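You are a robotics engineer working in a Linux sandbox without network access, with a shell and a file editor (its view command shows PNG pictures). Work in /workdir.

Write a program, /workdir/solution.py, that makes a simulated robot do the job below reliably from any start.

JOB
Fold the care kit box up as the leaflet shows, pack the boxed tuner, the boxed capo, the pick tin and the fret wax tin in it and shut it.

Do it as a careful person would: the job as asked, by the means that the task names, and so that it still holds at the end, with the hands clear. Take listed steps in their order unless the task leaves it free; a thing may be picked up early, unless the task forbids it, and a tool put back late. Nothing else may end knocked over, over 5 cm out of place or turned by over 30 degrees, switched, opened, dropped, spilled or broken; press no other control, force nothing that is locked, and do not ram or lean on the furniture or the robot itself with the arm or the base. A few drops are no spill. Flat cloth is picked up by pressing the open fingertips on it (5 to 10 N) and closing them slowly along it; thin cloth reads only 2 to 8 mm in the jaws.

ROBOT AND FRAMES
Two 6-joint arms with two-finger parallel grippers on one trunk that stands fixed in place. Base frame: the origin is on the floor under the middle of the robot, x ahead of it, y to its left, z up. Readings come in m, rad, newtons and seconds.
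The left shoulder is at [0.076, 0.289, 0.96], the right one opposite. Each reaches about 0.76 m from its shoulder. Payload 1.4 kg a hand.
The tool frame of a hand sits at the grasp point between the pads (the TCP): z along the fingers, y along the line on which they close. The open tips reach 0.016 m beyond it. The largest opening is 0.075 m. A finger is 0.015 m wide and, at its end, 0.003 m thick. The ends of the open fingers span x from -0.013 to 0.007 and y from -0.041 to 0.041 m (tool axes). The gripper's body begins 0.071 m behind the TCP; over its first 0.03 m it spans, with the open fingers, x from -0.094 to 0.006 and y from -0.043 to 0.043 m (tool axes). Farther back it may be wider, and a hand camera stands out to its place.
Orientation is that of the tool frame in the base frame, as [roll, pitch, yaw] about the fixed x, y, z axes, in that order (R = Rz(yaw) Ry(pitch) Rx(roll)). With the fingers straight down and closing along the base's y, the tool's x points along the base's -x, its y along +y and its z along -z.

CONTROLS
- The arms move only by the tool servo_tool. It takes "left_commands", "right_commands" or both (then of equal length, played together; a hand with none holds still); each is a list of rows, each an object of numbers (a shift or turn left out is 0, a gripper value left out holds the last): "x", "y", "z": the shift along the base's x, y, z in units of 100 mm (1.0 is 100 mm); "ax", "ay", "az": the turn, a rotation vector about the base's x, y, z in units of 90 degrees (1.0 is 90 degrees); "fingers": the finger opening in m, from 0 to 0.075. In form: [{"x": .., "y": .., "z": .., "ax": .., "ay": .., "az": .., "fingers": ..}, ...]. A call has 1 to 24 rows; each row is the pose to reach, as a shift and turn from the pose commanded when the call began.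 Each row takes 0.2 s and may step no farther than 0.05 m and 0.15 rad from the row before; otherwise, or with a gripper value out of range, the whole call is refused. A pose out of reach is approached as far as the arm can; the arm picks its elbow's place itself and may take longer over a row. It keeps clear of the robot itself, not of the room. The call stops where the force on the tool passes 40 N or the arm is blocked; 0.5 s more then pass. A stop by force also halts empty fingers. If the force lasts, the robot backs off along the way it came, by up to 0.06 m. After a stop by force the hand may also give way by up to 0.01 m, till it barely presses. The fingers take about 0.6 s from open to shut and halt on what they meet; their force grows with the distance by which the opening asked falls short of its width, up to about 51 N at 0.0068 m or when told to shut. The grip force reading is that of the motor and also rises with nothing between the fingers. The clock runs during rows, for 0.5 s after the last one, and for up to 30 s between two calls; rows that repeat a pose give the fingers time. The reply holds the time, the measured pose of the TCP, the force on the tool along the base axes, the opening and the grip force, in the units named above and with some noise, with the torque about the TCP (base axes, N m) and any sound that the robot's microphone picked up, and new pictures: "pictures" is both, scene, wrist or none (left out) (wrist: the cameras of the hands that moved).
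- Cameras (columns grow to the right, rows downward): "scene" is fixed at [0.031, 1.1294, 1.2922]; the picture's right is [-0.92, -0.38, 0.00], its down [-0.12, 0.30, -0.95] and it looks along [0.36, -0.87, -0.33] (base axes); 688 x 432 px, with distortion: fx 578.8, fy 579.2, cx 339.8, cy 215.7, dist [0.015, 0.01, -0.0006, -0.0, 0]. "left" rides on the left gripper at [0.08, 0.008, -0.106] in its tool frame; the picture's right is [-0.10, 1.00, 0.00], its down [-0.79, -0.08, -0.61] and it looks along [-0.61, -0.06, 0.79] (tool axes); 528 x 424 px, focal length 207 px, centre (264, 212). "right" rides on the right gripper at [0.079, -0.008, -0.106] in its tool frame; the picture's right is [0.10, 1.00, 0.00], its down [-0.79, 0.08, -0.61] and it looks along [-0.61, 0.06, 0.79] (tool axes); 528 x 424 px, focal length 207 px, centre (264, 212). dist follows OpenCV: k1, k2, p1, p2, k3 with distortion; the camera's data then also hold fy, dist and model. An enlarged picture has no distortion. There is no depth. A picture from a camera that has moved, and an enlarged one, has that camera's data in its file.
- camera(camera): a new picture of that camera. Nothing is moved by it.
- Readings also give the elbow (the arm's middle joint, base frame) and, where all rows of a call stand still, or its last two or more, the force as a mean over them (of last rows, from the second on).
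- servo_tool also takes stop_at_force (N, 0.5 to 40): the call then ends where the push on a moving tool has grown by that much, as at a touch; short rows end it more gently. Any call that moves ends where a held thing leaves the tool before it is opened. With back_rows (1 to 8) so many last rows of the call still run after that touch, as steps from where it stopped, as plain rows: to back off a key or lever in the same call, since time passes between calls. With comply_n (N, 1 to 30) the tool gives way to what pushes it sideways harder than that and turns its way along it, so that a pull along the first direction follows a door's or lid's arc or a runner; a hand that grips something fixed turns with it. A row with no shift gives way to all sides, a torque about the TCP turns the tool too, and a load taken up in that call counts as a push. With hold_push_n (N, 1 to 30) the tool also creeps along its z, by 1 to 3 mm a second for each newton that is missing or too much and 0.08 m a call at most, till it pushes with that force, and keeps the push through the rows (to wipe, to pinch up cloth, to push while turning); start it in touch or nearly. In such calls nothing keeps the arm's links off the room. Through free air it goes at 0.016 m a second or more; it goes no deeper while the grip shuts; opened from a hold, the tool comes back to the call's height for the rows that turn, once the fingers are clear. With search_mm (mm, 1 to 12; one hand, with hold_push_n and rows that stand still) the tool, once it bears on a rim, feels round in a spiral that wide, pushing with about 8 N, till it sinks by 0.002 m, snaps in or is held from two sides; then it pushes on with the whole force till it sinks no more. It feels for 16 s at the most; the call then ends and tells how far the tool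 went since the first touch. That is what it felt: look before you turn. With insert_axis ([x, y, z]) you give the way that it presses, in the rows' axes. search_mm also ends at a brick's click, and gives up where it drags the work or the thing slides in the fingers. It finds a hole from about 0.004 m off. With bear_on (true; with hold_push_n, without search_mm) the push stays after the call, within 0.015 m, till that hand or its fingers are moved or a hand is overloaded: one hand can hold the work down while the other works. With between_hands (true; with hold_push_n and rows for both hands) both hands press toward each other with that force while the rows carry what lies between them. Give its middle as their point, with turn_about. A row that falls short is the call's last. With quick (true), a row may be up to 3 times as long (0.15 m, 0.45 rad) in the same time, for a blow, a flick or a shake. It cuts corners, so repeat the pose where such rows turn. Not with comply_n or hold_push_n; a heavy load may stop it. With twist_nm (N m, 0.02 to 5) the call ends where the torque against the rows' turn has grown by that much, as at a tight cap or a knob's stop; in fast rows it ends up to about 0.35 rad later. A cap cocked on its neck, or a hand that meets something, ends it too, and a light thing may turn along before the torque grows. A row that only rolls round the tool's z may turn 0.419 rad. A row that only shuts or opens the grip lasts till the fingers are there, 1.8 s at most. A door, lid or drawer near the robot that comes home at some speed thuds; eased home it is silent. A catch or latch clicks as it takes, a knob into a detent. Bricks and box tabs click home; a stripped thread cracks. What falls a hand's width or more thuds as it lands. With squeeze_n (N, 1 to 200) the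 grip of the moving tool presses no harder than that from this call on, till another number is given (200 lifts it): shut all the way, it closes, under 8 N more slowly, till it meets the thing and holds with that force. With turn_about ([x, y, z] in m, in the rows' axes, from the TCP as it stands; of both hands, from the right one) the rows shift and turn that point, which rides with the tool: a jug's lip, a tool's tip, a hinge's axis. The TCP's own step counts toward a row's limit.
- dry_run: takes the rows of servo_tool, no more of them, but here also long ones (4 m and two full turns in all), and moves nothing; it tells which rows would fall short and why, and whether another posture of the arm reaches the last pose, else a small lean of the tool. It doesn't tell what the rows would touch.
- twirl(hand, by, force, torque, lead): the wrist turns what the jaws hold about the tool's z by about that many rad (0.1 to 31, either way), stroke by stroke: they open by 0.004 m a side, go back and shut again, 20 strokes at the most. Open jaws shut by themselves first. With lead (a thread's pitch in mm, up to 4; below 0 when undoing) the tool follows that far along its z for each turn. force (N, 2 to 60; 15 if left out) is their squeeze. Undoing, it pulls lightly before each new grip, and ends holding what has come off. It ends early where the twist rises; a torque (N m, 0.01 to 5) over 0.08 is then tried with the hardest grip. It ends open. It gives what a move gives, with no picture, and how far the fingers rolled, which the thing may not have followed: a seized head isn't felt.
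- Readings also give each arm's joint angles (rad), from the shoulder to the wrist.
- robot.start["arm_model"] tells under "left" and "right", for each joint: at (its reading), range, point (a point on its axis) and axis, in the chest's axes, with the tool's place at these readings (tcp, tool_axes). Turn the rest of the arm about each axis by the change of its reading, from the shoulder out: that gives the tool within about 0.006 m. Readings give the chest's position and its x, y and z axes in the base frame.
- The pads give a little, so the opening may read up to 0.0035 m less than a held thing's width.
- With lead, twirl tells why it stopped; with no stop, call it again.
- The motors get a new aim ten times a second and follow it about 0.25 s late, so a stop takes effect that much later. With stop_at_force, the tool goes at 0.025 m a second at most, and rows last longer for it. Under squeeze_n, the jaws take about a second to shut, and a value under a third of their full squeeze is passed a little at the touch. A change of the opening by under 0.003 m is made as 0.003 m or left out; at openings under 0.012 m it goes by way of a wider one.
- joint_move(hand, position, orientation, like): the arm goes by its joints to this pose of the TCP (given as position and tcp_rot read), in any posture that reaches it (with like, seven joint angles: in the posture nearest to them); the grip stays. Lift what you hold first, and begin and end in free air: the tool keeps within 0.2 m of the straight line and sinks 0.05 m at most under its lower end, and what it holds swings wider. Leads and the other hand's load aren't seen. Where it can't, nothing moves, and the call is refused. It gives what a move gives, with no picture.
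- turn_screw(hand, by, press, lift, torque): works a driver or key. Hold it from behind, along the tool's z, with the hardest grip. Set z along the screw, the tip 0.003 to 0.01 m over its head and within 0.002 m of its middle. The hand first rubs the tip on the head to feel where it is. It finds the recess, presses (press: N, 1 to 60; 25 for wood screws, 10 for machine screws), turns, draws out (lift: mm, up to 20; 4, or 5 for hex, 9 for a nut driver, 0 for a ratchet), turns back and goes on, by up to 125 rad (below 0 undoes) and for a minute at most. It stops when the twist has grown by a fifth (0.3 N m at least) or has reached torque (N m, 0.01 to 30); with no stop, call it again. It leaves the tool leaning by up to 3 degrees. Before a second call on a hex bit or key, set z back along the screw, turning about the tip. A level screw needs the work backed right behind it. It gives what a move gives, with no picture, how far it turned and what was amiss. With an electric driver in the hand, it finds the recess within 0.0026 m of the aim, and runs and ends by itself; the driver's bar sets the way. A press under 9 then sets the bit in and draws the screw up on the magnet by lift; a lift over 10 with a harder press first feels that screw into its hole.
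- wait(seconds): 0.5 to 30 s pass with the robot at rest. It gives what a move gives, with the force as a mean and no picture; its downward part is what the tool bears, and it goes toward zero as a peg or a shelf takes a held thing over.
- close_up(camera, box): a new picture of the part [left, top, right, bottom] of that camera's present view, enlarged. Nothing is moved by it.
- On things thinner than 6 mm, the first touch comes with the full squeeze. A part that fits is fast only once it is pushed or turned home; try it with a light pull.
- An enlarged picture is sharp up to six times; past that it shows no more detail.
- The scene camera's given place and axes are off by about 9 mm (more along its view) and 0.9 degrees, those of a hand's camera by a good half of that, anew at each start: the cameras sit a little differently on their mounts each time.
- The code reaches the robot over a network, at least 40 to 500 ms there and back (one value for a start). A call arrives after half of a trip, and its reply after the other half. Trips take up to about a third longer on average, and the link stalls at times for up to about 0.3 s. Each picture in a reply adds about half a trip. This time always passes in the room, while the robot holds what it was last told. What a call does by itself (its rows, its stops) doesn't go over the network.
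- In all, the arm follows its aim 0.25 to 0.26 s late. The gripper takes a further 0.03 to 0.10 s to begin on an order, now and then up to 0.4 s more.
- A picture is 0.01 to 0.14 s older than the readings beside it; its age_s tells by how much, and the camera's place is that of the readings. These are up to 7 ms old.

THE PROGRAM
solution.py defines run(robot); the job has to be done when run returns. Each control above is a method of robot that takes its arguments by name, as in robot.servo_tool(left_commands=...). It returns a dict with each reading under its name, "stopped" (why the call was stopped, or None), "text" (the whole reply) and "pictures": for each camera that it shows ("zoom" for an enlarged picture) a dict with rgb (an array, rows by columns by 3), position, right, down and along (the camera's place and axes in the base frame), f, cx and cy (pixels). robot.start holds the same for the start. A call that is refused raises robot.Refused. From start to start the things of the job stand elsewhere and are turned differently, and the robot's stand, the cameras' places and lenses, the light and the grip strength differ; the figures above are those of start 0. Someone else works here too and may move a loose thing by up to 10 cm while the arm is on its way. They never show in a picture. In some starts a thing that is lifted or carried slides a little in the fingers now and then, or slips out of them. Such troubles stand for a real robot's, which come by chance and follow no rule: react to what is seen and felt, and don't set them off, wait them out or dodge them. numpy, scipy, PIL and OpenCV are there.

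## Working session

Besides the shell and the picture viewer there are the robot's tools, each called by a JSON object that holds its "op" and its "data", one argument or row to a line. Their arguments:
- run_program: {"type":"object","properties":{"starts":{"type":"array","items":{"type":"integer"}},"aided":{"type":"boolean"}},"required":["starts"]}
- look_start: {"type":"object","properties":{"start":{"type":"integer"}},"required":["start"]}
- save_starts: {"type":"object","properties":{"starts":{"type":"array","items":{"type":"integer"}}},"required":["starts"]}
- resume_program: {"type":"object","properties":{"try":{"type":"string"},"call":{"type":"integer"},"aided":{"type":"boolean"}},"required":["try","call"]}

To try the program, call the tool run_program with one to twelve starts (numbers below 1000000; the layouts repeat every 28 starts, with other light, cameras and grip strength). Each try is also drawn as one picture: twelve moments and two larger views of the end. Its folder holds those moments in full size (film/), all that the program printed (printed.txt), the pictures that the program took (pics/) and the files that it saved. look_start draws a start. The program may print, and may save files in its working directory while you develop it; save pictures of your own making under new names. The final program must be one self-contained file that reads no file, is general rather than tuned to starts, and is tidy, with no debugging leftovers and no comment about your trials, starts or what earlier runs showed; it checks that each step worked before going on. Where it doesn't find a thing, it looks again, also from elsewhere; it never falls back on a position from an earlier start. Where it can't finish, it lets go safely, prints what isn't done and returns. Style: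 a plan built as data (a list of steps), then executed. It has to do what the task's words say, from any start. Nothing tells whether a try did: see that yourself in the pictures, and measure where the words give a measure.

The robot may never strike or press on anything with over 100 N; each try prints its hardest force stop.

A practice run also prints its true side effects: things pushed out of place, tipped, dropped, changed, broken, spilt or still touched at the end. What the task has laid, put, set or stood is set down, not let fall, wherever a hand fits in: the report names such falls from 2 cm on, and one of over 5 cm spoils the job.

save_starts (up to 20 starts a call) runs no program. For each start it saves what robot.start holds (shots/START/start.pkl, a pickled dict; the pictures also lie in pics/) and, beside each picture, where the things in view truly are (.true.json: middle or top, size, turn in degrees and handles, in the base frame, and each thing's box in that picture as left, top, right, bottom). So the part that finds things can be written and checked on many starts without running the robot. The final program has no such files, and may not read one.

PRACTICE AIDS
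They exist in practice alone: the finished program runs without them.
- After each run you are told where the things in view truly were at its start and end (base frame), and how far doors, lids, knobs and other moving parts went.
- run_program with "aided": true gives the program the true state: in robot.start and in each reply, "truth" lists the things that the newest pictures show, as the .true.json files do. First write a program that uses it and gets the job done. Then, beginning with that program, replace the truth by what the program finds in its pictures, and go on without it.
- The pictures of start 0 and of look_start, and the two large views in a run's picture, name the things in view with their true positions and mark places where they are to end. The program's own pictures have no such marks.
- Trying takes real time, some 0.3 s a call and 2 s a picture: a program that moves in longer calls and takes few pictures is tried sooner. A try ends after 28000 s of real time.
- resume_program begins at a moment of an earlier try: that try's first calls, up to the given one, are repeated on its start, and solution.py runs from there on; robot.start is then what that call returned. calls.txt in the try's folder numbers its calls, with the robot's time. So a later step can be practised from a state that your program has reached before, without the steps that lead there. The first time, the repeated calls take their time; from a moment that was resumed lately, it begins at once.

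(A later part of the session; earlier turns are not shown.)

{"op": "resume_program", "data": {
  "try": "114_start36",
  "call": 721,
  "aided": true
}}

```text
start 36: the program ran to its end; ended at 1983 s after 42 calls; force stops 0; side effects: none; picture: runs/116_start36/film.png
truly, at the start (base frame, m): care kit box middle [0.363, 0.07, 0.754], turned -180.0 degrees; boxed tuner middle [0.394, 0.38, 0.764], turned 10.0 degrees; care kit box inside top [0.363, 0.069, 0.756], turned -180.0 degrees; boxed capo middle [0.293, 0.299, 0.762], turned 104.0 degrees; pick tin middle [0.47, -0.313, 0.761], turned -131.0 degrees; fret wax tin middle [0.283, -0.338, 0.762], turned -48.0 degrees; care kit box right front ear middle [0.252, 0.172, 0.754], turned to -0.0 degrees (shut 90.0, open 0.0); care kit box lid middle [0.364, -0.126, 0.754], turned to 0.0 degrees (shut 90.0, open 0.0); care kit box back wall middle [0.364, -0.03, 0.754], turned to -0.0 degrees (shut 90.0, open 0.0); care kit box front wall middle [0.362, 0.171, 0.754], turned to -0.0 degrees (shut 90.0, open 0.0); care kit box right lid wing middle [0.264, -0.13, 0.754], turned to 0.0 degrees (shut 90.0, open 0.0); care kit box right side middle [0.252, 0.07, 0.754], turned to 0.0 degrees (shut 90.0, open 0.0); care kit box right back ear middle [0.253, -0.031, 0.754], turned to 0.0 degrees (shut 90.0, open 0.0); care kit box wall top middle [0.362, 0.199, 0.754], turned to -0.0 degrees (shut 90.0, open 0.0); care kit box inner wall middle [0.362, 0.225, 0.754], turned to 0.0 degrees (shut 90.0, open 0.0); packing board middle [0.363, 0.024, 0.746], turned -90.0 degrees
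truly, at the end (base frame, m): care kit box middle [0.376, 0.037, 0.754], turned 180.0 degrees; care kit box wall top middle [0.376, 0.111, 0.803], turned to 79.8 degrees (shut 90.0, open 0.0); care kit box front wall middle [0.376, 0.114, 0.779], turned to 89.5 degrees (shut 90.0, open 0.0); teal t-shirt middle [0.558, -0.631, 0.772], its own corners (two of the hem, then the upper outer ends) [[0.479, -0.635, 0.741], [0.551, -0.627, 0.741], [0.607, -0.729, 0.741], [0.503, -0.554, 0.741]], the middle of its top edge [0.642, -0.653, 0.745], 20% lying open; care kit box inner wall middle [0.376, 0.107, 0.78], turned to 99.2 degrees (shut 90.0, open 0.0); care kit box lid flap middle [0.376, 0.102, 0.778], turned to 85.3 degrees (shut 90.0, open 0.0); care kit box lid middle [0.376, 0.03, 0.8], turned to 94.4 degrees (shut 90.0, open 0.0); care kit box back wall middle [0.375, -0.041, 0.779], turned to 87.5 degrees (shut 90.0, open 0.0); care kit box right side middle [0.289, 0.038, 0.779], turned to 89.5 degrees (shut 90.0, open 0.0); care kit box right back ear middle [0.315, -0.036, 0.779], turned to 89.7 degrees (shut 90.0, open 0.0); care kit box right lid wing middle [0.293, 0.033, 0.782], turned to 87.8 degrees (shut 90.0, open 0.0); care kit box left side middle [0.462, 0.036, 0.779], turned to 89.5 degrees (shut 90.0, open 0.0); packing board middle [0.363, 0.024, 0.746], turned -90.0 degrees
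truly, parts that move: care kit box right front ear turns from 90 (shut) to 0 (open) degrees: -0 at the start, -2.2 to 142.3 on the way, 89.6 at the end; care kit box lid turns from 90 (shut) to 0 (open) degrees: 0 at the start, -1.2 to 94.4 on the way, 94.4 at the end; care kit box back wall turns from 90 (shut) to 0 (open) degrees: -0 at the start, -2.6 to 90.5 on the way, 87.5 at the end; care kit box front wall turns from 90 (shut) to 0 (open) degrees: -0 at the start, -0.3 to 94.1 on the way, 89.5 at the end; care kit box right lid wing turns from 90 (shut) to 0 (open) degrees: 0 at the start, 0 to 149.4 on the way, 87.8 at the end; care kit box right side turns from 90 (shut) to 0 (open) degrees: 0 at the start, 0 to 135.4 on the way, 89.5 at the end; care kit box right back ear turns from 90 (shut) to 0 (open) degrees: 0 at the start, -2.1 to 141.4 on the way, 89.7 at the end; care kit box wall top turns from 90 (shut) to 0 (open) degrees: -0 at the start, -0 to 82.1 on the way, 79.8 at the end
steps 29 calls 759 47s []
```

View /workdir/runs/116_start36/film.png

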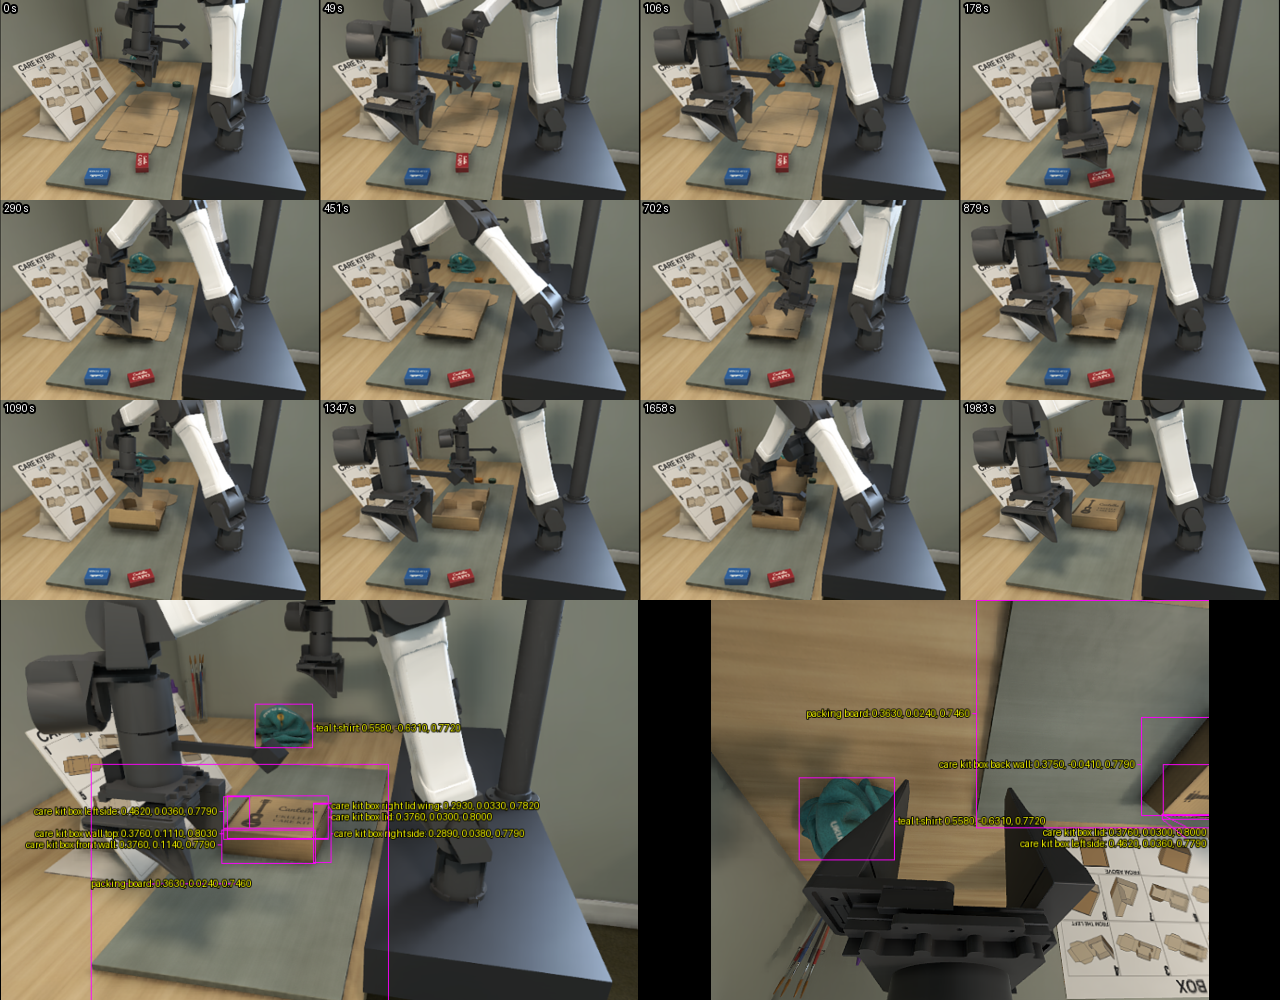

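```bash
cd /workdir && ./sm 116; ./mk "CHEAT=False"
```

```text
== 116_start36 |28: L=69/69 B=88/89,L=77/94,LF=-0/85,FB=85/91,NB=84/91!@759
```

```bash
cd /workdir && tail -45 runs/116_start36/log.txt | cut -c1-170; ls runs/116_start36; cat src/c_see.py | sed -n 1,240p
```

```text
    # 740 servo l2 [368, 104, 864] F[5, -2, 0] o42 r2 [373, -51, 808] F[-4, -1, 3] o0  
    # 741 servo l2 [369, 102, 865] F[5, -1, 1] o42 r2 [373, -51, 808] F[0, 0, 1] o0  
    #f 741 l True want [-0. 34. 95.] is [-2. 35. 94.] [ 5. -1.  1.]
    #f 741 r True want [ -0. -78.  38.] is [  0. -76.  38.] [0. 0. 1.]
    # 742 servo l2 [369, 100, 865] F[4, 0, 0] o37 r2 [373, -51, 807] F[-5, -2, 1] o0  
    # 743 servo l2 [370, 99, 866] F[-1, 2, 0] o37 r2 [373, -52, 807] F[2, 0, 0] o0  
    #f 743 l True want [ 0. 33. 97.] is [-3. 33. 98.] [-1.  2.  0.]
    #f 743 r True want [ -0. -78.  38.] is [  1. -77.  38.] [2. 0. 0.]
    # 744 servo l3 [371, 98, 862] F[4, 1, 1] o33 r3 [373, -50, 808] F[1, -3, -2] o0  
    #f 744 l True want [ 0. 33. 97.] is [-3. 34. 96.] [4. 1. 1.]
    #f 744 r True want [ -0. -78.  38.] is [  0. -76.  39.] [ 1. -3. -2.]
    # 745 servo l2 [372, 96, 862] F[3, 3, 2] o30 r2 [373, -50, 808] F[-3, -4, 0] o0  
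    #f 745 l True want [ 0. 33. 97.] is [-2. 34. 98.] [3. 3. 2.]
    #f 745 r True want [ -0. -78.  38.] is [  0. -76.  39.] [-3. -4.  0.]
    # 746 servo l2 [375, 100, 850] F[0, 3, 2] o30 r2 [373, -51, 808] F[-3, -3, 0] o0  
    # 747 servo l2 [376, 100, 848] F[-5, 3, 3] o30 r2 [373, -52, 808] F[3, -2, 0] o0  
    #f 747 l True want [-0. 38. 85.] is [ 2. 38. 86.] [-5.  3.  3.]
    #f 747 r True want [ -0. -78.  38.] is [  0. -78.  38.] [ 3. -2.  0.]
    # 748 servo l2 [377, 103, 834] F[-1, 3, 2] o30 r2 [373, -52, 808] F[-3, -4, 0] o0  
    #f 748 l True want [-0. 41. 73.] is [ 2. 40. 74.] [-1.  3.  2.]
    #f 748 r True want [ -0. -78.  38.] is [  0. -78.  39.] [-3. -4. -0.]
    # 749 servo l4 [380, 103, 832] F[-4, 1, 2] o30 r4 [372, -55, 806] F[1, 1, 1] o0  
    # 750 servo l2 [378, 104, 831] F[-4, 0, 1] o30 r2 [372, -54, 806] F[2, 0, 1] o0  
    # 751 servo l2 [375, 106, 830] F[3, -1, 2] o29 r2 [372, -54, 806] F[0, 0, -1] o0  
    # 752 servo l2 [370, 107, 831] F[2, 0, -1] o29 r2 [371, -53, 806] F[2, 0, -2] o0  
    #f 752 l True want [ 0. 43. 67.] is [-1. 44. 64.] [ 2.  0. -1.]
    #f 752 r True want [ -0. -78.  38.] is [ -2. -79.  36.] [ 2. -0. -2.]
    # 753 servo l4 [370, 103, 835] F[-4, 0, 1] o30 r4 [371, -53, 806] F[3, 0, -2] o0  
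    # 754 servo l2 [369, 106, 833] F[-1, 0, 2] o30 r2 [374, -53, 807] F[-2, -1, -1] o0  
    #f 754 l True want [-0. 44. 58.] is [-1. 44. 60.] [-1. -0.  2.]
    #f 754 r True want [ -0. -78.  38.] is [  1. -79.  38.] [-2. -1. -1.]
    # 755 servo l4 [368, 105, 830] F[-4, 2, 2] o29 r4 [374, -52, 808] F[-1, 0, -2] o0  
    #f 755 l True want [-0. 44. 50.] is [-2. 44. 50.] [-4.  2.  2.]
    #f 755 r True want [ -0. -78.  38.] is [  2. -78.  38.] [-1. -0. -2.]
    # 756 servo l2 [368, 106, 824] F[-4, 3, 3] o29 r2 [374, -52, 808] F[0, 0, -1] o0  
    #f 756 l True want [ 0. 44. 44.] is [-1. 45. 46.] [-4.  3.  3.]
    #f 756 r True want [ -0. -78.  38.] is [  2. -78.  38.] [ 0.  0. -1.]
    # 757 wait  
    # 758 servo r12 [379, -192, 896] F[4, -1, 0] o0  
    # 759 servo l18 [370, 170, 877] F[4, 0, 0] o75  
  759 measure True [2, -1, -1] B=88/89 L=77/94 LF=-0/85 FB=85/91 NB=84/91 [378.0, 37.0, 0.0] WRONG
    # 760 servo l5 [373, 177, 893] F[0, -1, -3] o75  
    # 761 servo r5 [380, -202, 910] F[1, 0, -2] o10  
    # 762 servo l13 [347, 409, 950] F[2, 1, -2] o75  
    # 763 servo r13 [340, -421, 950] F[0, 0, -1] o75  
calls.txt
film
film.png
fit_735.jpg
fit_759.jpg
keep_725_confirm.pkl
keep_735_measure.pkl
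keep_759_measure.pkl
log.txt
mark_28.z
pics
printed.txt
solution.py
class Camera:
    """A pinhole camera; the columns of R are the picture's right, its down, and the way it looks."""
    def __init__(self,R,t,f,centre): self.R,self.t,self.f,self.centre=R,t,f,centre
    def moved(self,x): return Camera(rot(x[3:6])@self.R,self.t+x[:3],self.f,self.centre)
    def carried(self,p,R): return Camera(R@self.R,p+R@self.t,self.f,self.centre)
    def local(self,points): return (points-self.t)@self.R
    def pixels(self,points):
        q=self.local(points)
        return q[...,:2]/np.maximum(q[...,2:],1e-3)*self.f+self.centre
    def rays(self,uv): return np.c_[(uv-self.centre)/self.f,np.ones(len(uv))]@self.R.T
    def on_level(self,uv,z):
        """Where the rays through these pixels meet the level z."""
        rays=self.rays(uv)
        return self.t+rays*(z-self.t[2])/np.minimum(rays[:,2:],-1e-3)
    def fill_hull(self,image,points):
        points=points[self.local(points)[:,2]>0.01]
        if len(points)>2: cv2.fillConvexPoly(image,cv2.convexHull(np.round(np.clip(self.pixels(points),-4000,4000)).astype(np.int32)),1)
def hand_solids(opening):
    """Convex solids, in tool axes, that together cover a gripper."""
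    sections=[(0,-0.011,0.003),(0.028,-0.033,0.008),(0.055,-0.06,0.018),(0.072,-0.093,0.022)]
    solids=[corners((-0.093,0.005),(-0.045,0.045),(-0.058,-0.088)),corners((-0.075,-0.013),(-0.03,0.03),(-0.088,-0.2))]
    for s in(1,-1):
        rings=[corners((back,0.005),(s*opening/2,s*(opening/2+thick)),[TIP-up]) for up,back,thick in sections]
        solids+=[np.r_[rings[0],rings[1]],np.concatenate(rings[1:])]
    return solids
def sample(image,uv,outside=None):
    """An image's values at a grid of pixels; beyond its border the given value, or else the nearest one."""
    if not uv.size: return np.zeros(uv.shape[:-1])
    uv=np.clip(uv,-9999,9999).astype(np.float32); border={'borderMode':cv2.BORDER_REPLICATE} if outside is None else {'borderValue':outside}
    return cv2.remap(image,uv[...,0],uv[...,1],cv2.INTER_LINEAR,**border)
def falls(image,uv,normals,reach):
    """How steeply an image falls along the normals, at each whole pixel within reach of the points."""
    profile=sample(image,uv[:,None]+np.arange(-reach-1,reach+2)[:,None]*normals[:,None])
    return profile[:,:-2]-profile[:,2:]
def peaks(strength):
    """For each row, the offset of its peak from its middle, the nearer peaks being preferred, and its height."""
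    reach=strength.shape[1]//2; steps=np.arange(1-reach,reach)
    k=np.argmax(strength[:,1:-1]*(1-0.4*(steps/(reach-1))**2),1); i=np.arange(len(k))
    a,b,c=strength[i,k],strength[i,k+1],strength[i,k+2]
    return steps[k]+np.clip(0.5*(a-c)/np.minimum(a-2*b+c,-1e-6),-1,1),b
class View:
    """A hand camera's picture with the arms' state at that moment."""
    def __init__(self,arm,picture,read,bent,opening,other):
        self.arm,self.bent,self.opening,self.other=arm,bent,opening,other
        self.rgb=np.asarray(picture['rgb']); self.shape=self.rgb.shape[:2]; p,R=read
        axes=np.array([picture['right'],picture['down'],picture['along']]).T
        self.mount=Camera(R.T@axes,R.T@(picture['position']-p),picture['f'],vec(picture['cx'],picture['cy'])-0.5)
        smooth=cv2.GaussianBlur(self.rgb.astype(np.float32),(0,0),0.7)
        self.warmth=np.log((smooth[...,0]+15)/(smooth[...,2]+15)); self.light=np.log(smooth.sum(2)+60)
        self.tint=np.log((smooth[...,::2]+5)/(smooth[...,1:2]+5))
    def on_tool(self,x=None):
        x=self.arm.x if x is None else x
        camera=self.mount.moved(x[9:15]); camera.f*=1+x[15]
        return camera
    def camera(self,x=None): return self.on_tool(x).carried(*self.arm.pose(self.bent,x))
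    def hidden(self,grow=4,solids=(),other=True):
        """Mask of the picture's border and of what its own hand, these solids in the room and the other hand cover."""
        own=np.pad(np.zeros(np.subtract(self.shape,2),np.uint8),1,constant_values=1); far=np.zeros_like(own); p,R,opening=self.other
        for solid in hand_solids(self.opening): self.on_tool().fill_hull(own,solid)
        if other: solids=[*solids,*(p+solid@R.T for solid in hand_solids(opening)+[corners((-0.02,0.1),(-0.02,0.02),(-0.1,-0.13))])]
        for solid in solids: self.camera().fill_hull(far,solid)
        return np.float32(cv2.dilate(own,None,iterations=grow)|cv2.dilate(far,None,iterations=grow+3))
    def finger_edges(self):
        """Points on the outlines of the open fingers' ends: in tool axes, where they show, and their normals."""
        camera=self.on_tool(); up=np.arange(0.002,0.026,0.002); n=len(up); half=self.opening/2; found=[]
        shifts=corners(range(-26,27),range(-26,27))[:,None]
        for s in(1,-1):
            outer=np.c_[np.full(n,0.005),s*(half+0.0032+0.18*up),TIP-up]; inner=np.c_[-0.01-0.7*up,np.full(n,s*(half+0.0011)),TIP-up]
            points=np.r_[outer,inner,[[0.005,s*(half+0.0012),TIP]]]; uv=camera.pixels(points)
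            a,b=unit(uv[n-1]-uv[0]),unit(uv[2*n-1]-uv[n])
            normals=np.array([[s*a[1],-s*a[0]]]*n+[[-s*b[1],s*b[0]]]*n+[[0,-1]])
            score=np.clip(sample(self.light,uv+shifts+2*normals)-sample(self.light,uv+shifts-2*normals),-0.5,0.5)
            uv=uv+shifts[np.argmax(score.mean(1)+0.15*score[:,-1])]
            offset,size=peaks(-falls(self.light,uv,normals,4)); ok=size>0.15
            found.append((points[ok],(uv+offset[:,None]*normals)[ok],normals[ok]))
        return [np.concatenate(part) for part in zip(*found)]
def clear_of(hidden,uv): return sample(hidden,uv[None],1.0)[0]==0
def misses(camera,points,seen,normals): return np.sum((camera.pixels(points)-seen)*normals,1)
def card_depth(camera,frames,uv):
    """The depth at which each pixel's ray first meets the card."""
    rays=camera.rays(uv); depth=np.full(len(uv),np.inf)
    for name,(R,t) in frames.items():
        eye,ways=(camera.t-t)@R,rays@R; far=-eye[2]/(ways[:,2]+1e-12)
        hit=(far>0)&(far<depth)&PANELS[name].covers(eye+ways*far[:,None],0.0005); depth[hit]=far[hit]
    return depth
class Edges(namedtuple('Edges','names points uv normals on_board')):
    """Points of the card's edges: panels, unfolded places, pixels, normals there, and whether the board lies behind."""
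    def only(self,chosen): return Edges(*(part[chosen] for part in self))
    def misses(self,camera,frames): return misses(camera,placed(frames,self.names,self.points),self.uv,self.normals)
    def contrast(self,view,reach):
        """How much each pixel near the points looks like the edge; one is a plain edge."""
        warmth,light=(falls(image,self.uv,self.normals,reach) for image in(view.warmth,view.light))
        return np.where(self.on_board[:,None],warmth/0.08,np.maximum(np.abs(light)/0.14,np.abs(warmth)/0.1))
    def matched(self,view,reach):
        """The points that have an edge of the picture within reach, with the pixels of these edges."""
        offset,size=peaks(self.contrast(view,reach+1))
        return self._replace(uv=self.uv+offset[:,None]*self.normals).only(size>0.6)
def card_edges(camera,frames,hidden,board=None,panels=PANELS):
    """The edges of these panels that the camera sees against something farther away."""
    parts=[]
    for name in panels:
        panel=PANELS[name]; R,t=frames[name]; eye=(camera.t-t)@R; cut_shows=(np.sum((eye-panel.points)*panel.normals,1)>0)&(abs(R[2,2])<0.995)
        flat=panel.points+np.outer(np.where(cut_shows,-1,1),Z)*HALF*np.sign(eye[2])
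        parts.append(([name]*len(flat),flat,flat@R.T+t,panel.normals@R.T*0.001,np.cross(Z,panel.normals)@R.T*0.001,[R[:,2]]*len(flat)))
    names,points,room,out,along,faces=map(np.concatenate,zip(*parts)); uv=camera.pixels(room); depth=camera.local(room)[:,2]
    normals=(camera.pixels(room+along)-uv)[:,::-1]*[1,-1]; length=np.linalg.norm(normals,axis=1)+1e-9
    normals*=(np.sign(np.sum(normals*(camera.pixels(room+out)-uv),1))/length)[:,None]
    behind=card_depth(camera,frames,np.concatenate([uv+d*normals for d in(-1,4,7)])).reshape(3,-1)-depth
    shows=(depth>0.04)&(length>0.25)&(behind[0]>-0.003)&(behind[1:].min(0)>0.014)&clear_of(hidden,uv)&clear_of(hidden,uv+4*normals)
    bare=np.isinf(behind[1:].min(0)); beside=camera.t+camera.rays(uv+4*normals)*np.minimum(depth+behind[1],9)[:,None]
    shows&=np.abs(np.sum((beside-room)*faces,1))>0.005
    if board:
        beyond=board.beyond(camera.on_level(uv+3*normals,BOARD_Z)); shows&=~bare|(np.abs(beyond-0.003)>0.006); bare&=beyond<0
    return Edges(names,points,uv,normals,bare).only(shows)
def best_place(views,outlines,guess,spans,steps,width,polarity=1):
    """The score and the place (x, y, yaw) near a guess at which outlines (points, normals) best part warm from cold."""
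    xs,ys,yaws=(middle+np.arange(-span,span+step/2,step) for middle,span,step in zip(guess,spans,steps))
    shifts=corners(xs,ys,[0])[:,None]; places=[]
    images=[np.where(view.hidden(10),np.float32(np.nan),cv2.GaussianBlur(view.warmth,(0,0),width*250)) for view in views]
    for yaw in yaws:
        score=np.zeros(len(shifts))
        for view,image,(points,normals) in zip(views,images,outlines):
            inner,outer=(sample(image,view.camera().pixels(shifts+(points+s*width*normals)@turn(Z,yaw).T),np.nan) for s in(-1,1))
            score+=np.nansum(np.clip(polarity*(inner-outer),-0.2,0.2),1)/max(len(points),40)/len(views)
        places.append((score.max(),(*shifts[np.argmax(score),0,:2],yaw)))
    return max(places)
def search_board(views,near):
    """The packing board, and how well it shows."""
    place=(*near,0)
    for spans,steps,width in(((0.13,0.24,8),(0.012,0.012,4),0.012),((0.014,0.014,3),(0.002,0.002,0.75),0.004)):
        score,place=best_place(views,[Board(*place).outline(view.camera()) for view in views],place,spans,steps,width,-1)
    return Board(*place),score
def align(view,frames):
    """Finds the flat blank's edges in a picture whose aim may be some degrees off; None where too few show."""
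    start=view.camera(); hidden=view.hidden(10); edges=card_edges(start,frames,hidden)
    if len(edges.uv)<25: return None
    room=placed(frames,edges.names,edges.points); soft=cv2.GaussianBlur(view.warmth,(0,0),2.5); steps=np.arange(-8,9)
    def score(x):
        uv=start.moved(x).pixels(room)[None]
        return np.clip(sample(soft,uv-5*edges.normals)-sample(soft,uv+5*edges.normals),-0.3,0.3).mean()
    x=max((np.r_[0,0,0,start.R@np.radians(w)] for w in corners(steps,steps,steps[::2]*0.7)),key=score)
    for reach in(14,10,7,5,3,3):
        edges=card_edges(start.moved(x),frames,hidden); found=edges.matched(view,reach)
        if len(found.uv)<20: return None
        x,r,_=solve(lambda y:found.misses(start.moved(y),frames),x,np.r_[[0.015]*3,[0.07]*3],reach/3)
    found=found.only(np.abs(r)<1.2)
    return found if len(found.uv)>max(20,0.5*len(edges.uv)) else None
def calibrate(arms,shots,place):
    """Fits both arms' errors and the flat blank's place (x, y, yaw) to the shots (view, card edges, finger edges)."""
    def residuals(x):
        R,t=turn(Z,x[34]),vec(x[32],x[33],BOARD_Z+HALF); out=[]
        for view,edges,fingers in shots:
            own=x[:16] if view.arm.h=='left' else x[16:32]
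            out+=[misses(view.camera(own),edges.points@R.T+t,edges.uv,edges.normals)*0.4,misses(view.on_tool(own),*fingers)]
        return np.concatenate(out)
    x=np.r_[arms['left'].x,arms['right'].x,place]; prior=np.r_[Arm.PRIOR,Arm.PRIOR,place]
    for scale in(30,8,2,1): x,r,_=solve(residuals,x,np.r_[Arm.SIGMA,Arm.SIGMA,0.05,0.05,10],scale,prior,2)
    arms['left'].x,arms['right'].x=x[:16],x[16:32]
    for arm in arms.values():
        arm.board_tint=np.median(np.concatenate([sample(view.tint,(edges.uv+7*edges.normals)[None])[0] for view,edges,_ in shots if view.arm is arm]),0)
    return x[32:],np.median(np.abs(r))
def find_good(good,view,board,hidden):
    """The poses that explain patches of the good's colour in a picture, each with its misfit in mm."""
    camera=view.camera(); ways=np.array([(cos(a),sin(a)) for a in range(0,360,10)]); found=[]
    colour=good.colour(*np.moveaxis(view.tint-view.arm.board_tint,2,0))
    mask=cv2.morphologyEx(np.uint8((colour>1)&(view.hidden(1)==0)),cv2.MORPH_OPEN,None)
    count,labels=cv2.connectedComponents(cv2.dilate(mask,None,iterations=2)); labels*=mask
    for k in np.flatnonzero(np.bincount(labels.ravel(),minlength=count)[1:]>60)+1:
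        patch=np.argwhere(labels==k)[:,::-1]; outer=patch[np.argmax(patch@ways.T,0)]; level=camera.on_level(outer,BOARD_Z+0.012)
        middle=(level.min(0)+level.max(0))/2; size=cv2.contourArea(np.float32(level[:,:2]))/good.radius**2
        free=clear_of(hidden,outer+3*ways); reach=np.sum(outer*ways,1)+1.2
        if not 0.6<size<8 or free.sum()<18 or board.beyond(middle)>0.17: continue
        def fit(doubt,p,R):
            def residuals(x): return (np.max(camera.pixels(p+x[:3]+good.solid@(rot(x[3:])@R).T)@ways.T,0)-reach)[free]
            x=np.zeros(6)
            for scale in(10,3,1.5): x,r,_=solve(residuals,x,vec(0.02,0.02,0.0004,0.012,0.012,0.5),scale,rounds=2)
            return doubt+np.minimum(np.abs(r),4).mean()*camera.local(p)[2]/camera.f*1000,p+x[:3],rot(x[3:])@R
        level_fits=[fit(doubt,vec(*middle[:2],board.level(middle,0.01)+np.abs(R[2])@good.half),R)+(doubt,R) for doubt,R in good.postures()]
        _,p,R,doubt,posture=min(level_fits,key=lambda f:f[0]); R=turn(Z,np.degrees(rotvec(R@posture.T)[2]))@posture
        found.append(min((fit(doubt,vec(*p[:2],z),tip@R) for z,tip in board.rests(p,good.solid@R.T)),key=lambda f:f[0]))
    return found
def trace_good(good,view,hidden):
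    """Looks for the outline of a level good's top close to where it was put; gives how well it shows, and its pose."""
    ways=np.array([(cos(a),sin(a),0) for a in range(5,360,10)]); image=np.dstack([view.tint,view.light]); found=[]
    reach=good.radius if good.round else np.min(good.half[:2]/np.abs(ways[:,:2]),1)[:,None]
    steps=np.linspace(-0.018,0.018,25); places=good.p+corners(steps,steps,[0])
    for yaw in[0] if good.round else range(-12,13,4):
        R=turn(Z,yaw)@good.R
        inner,outer=(view.camera().pixels(places[:,None]+(ways*(reach+d)+Z*good.half[2])@R.T) for d in(-0.0013,0.0013))
        edge=np.minimum(np.linalg.norm(sample(image,inner)-sample(image,outer),axis=2)/0.33,1); free=sample(hidden,outer,1.0)==0
        support=np.sum(edge*free,1)/(free.sum(1)+3); k=np.argmax(support); found.append((support[k],places[k],R))
    return max(found,key=lambda f:f[0])
def family(name):
    """A panel and all that hang on it."""
    return [name]+[member for child,panel in PANELS.items() if panel.parent==name for member in family(child)]
class CardFit:
    """The box's place and fold angles, fitted to some pictures whose cameras may each be slightly off."""
    def __init__(self,views,board,solids,place,angles):
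        self.views,self.board,self.place,self.angles=views,board,vec(*place),dict(angles)
        self.cameras=[view.camera() for view in views]; self.masks=[view.hidden(4,solids) for view in views]
    def frames(self,place=None,**angles):
        x,y,yaw=self.place if place is None else place
        return panel_frames(turn(Z,yaw),vec(x,y,BOARD_Z+HALF),{**self.angles,**angles})
    def edges(self,panels,**angles):
        frames=self.frames(**angles)
        return [card_edges(camera,frames,mask,self.board,panels) for camera,mask in zip(self.cameras,self.masks)]
    def support(self,panels,**angles):
        """For each point of these panels' edges, how well the pictures bear it out, from 0 to 1."""
        return np.concatenate([np.clip(edges.contrast(view,1).max(1),0,1) for view,edges in zip(self.views,self.edges(panels,**angles))])
    def score(self,panels,**angles): return np.sum(self.support(panels,**angles)-0.5)
    def quality(self,panels):
        support=self.support(panels)
        return support.sum()/(len(support)+3)
    def scan(self,name,span):
        """Takes the angle, up to span from the present one, that the pictures bear out best where no other edge lies."""
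        start=self.angles[name]; tried=np.arange(max(-4,start-span),min(start+span,116),2.0); moving=family(name)
        rest=copy.copy(self); rest.masks=[mask.copy() for mask in self.masks]
        for mask,edges in zip(rest.masks,self.edges([other for other in PANELS if other not in moving])):
            for uv in edges.uv.round().astype(int).tolist(): cv2.circle(mask,uv,3,1,-1)
        self.angles[name]=max(tried,key=lambda a:rest.score(moving,**{name:a})-abs(a-start)*0.05)
    def refine(self,panels,loose,shift,reaches):
        """Fits the place, the cameras and the loose angles to the edges of these panels."""
        place,cameras,angles=self.place,self.cameras,self.angles; count=3+6*len(cameras)
        sigma=np.r_[shift,shift,shift*400,[0.001,0.001,0.001,0.005,0.005,0.005]*len(cameras),[4]*len(loose)]; x=np.zeros(len(sigma))
        def state(x):
            return place+x[:3],[c.moved(d) for c,d in zip(cameras,x[3:count].reshape(-1,6))],{**angles,**{n:angles[n]+d for n,d in zip(loose,x[count:])}}
        def residuals(x):
            place,cameras,angles=state(x); frames=self.frames(place,**angles)
            return np.concatenate([edges.misses(camera,frames)*np.where(edges.on_board,0.6,0.3) for edges,camera in zip(found,cameras)])
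        for reach in reaches:
            found=[edges.matched(view,reach) for view,edges in zip(self.views,self.edges(panels))]
            x=solve(residuals,x,sigma,reach/5,rounds=2)[0]; self.place,self.cameras,self.angles=state(x)
    def search(self,panels,span):
        """Looks for the box anywhere within span of its last place."""
        R,t=turn(Z,self.place[2]),vec(*self.place[:2],0); outlines=[]
        for camera,edges in zip(self.cameras,self.edges(panels)):
            edges=edges.only(edges.on_board); room=placed(self.frames(),edges.names,edges.points)
            normals=camera.on_level(edges.uv+edges.normals,BOARD_Z)-camera.on_level(edges.uv,BOARD_Z)
            outlines.append((((room-t)@R)[::2],(normals@R/np.linalg.norm(normals,axis=1)[:,None])[::2]))
        self.place=vec(*best_place(self.views,outlines,self.place,(span,span,span*250),(span/16,span/16,span*30),span/16+0.002)[1])
```

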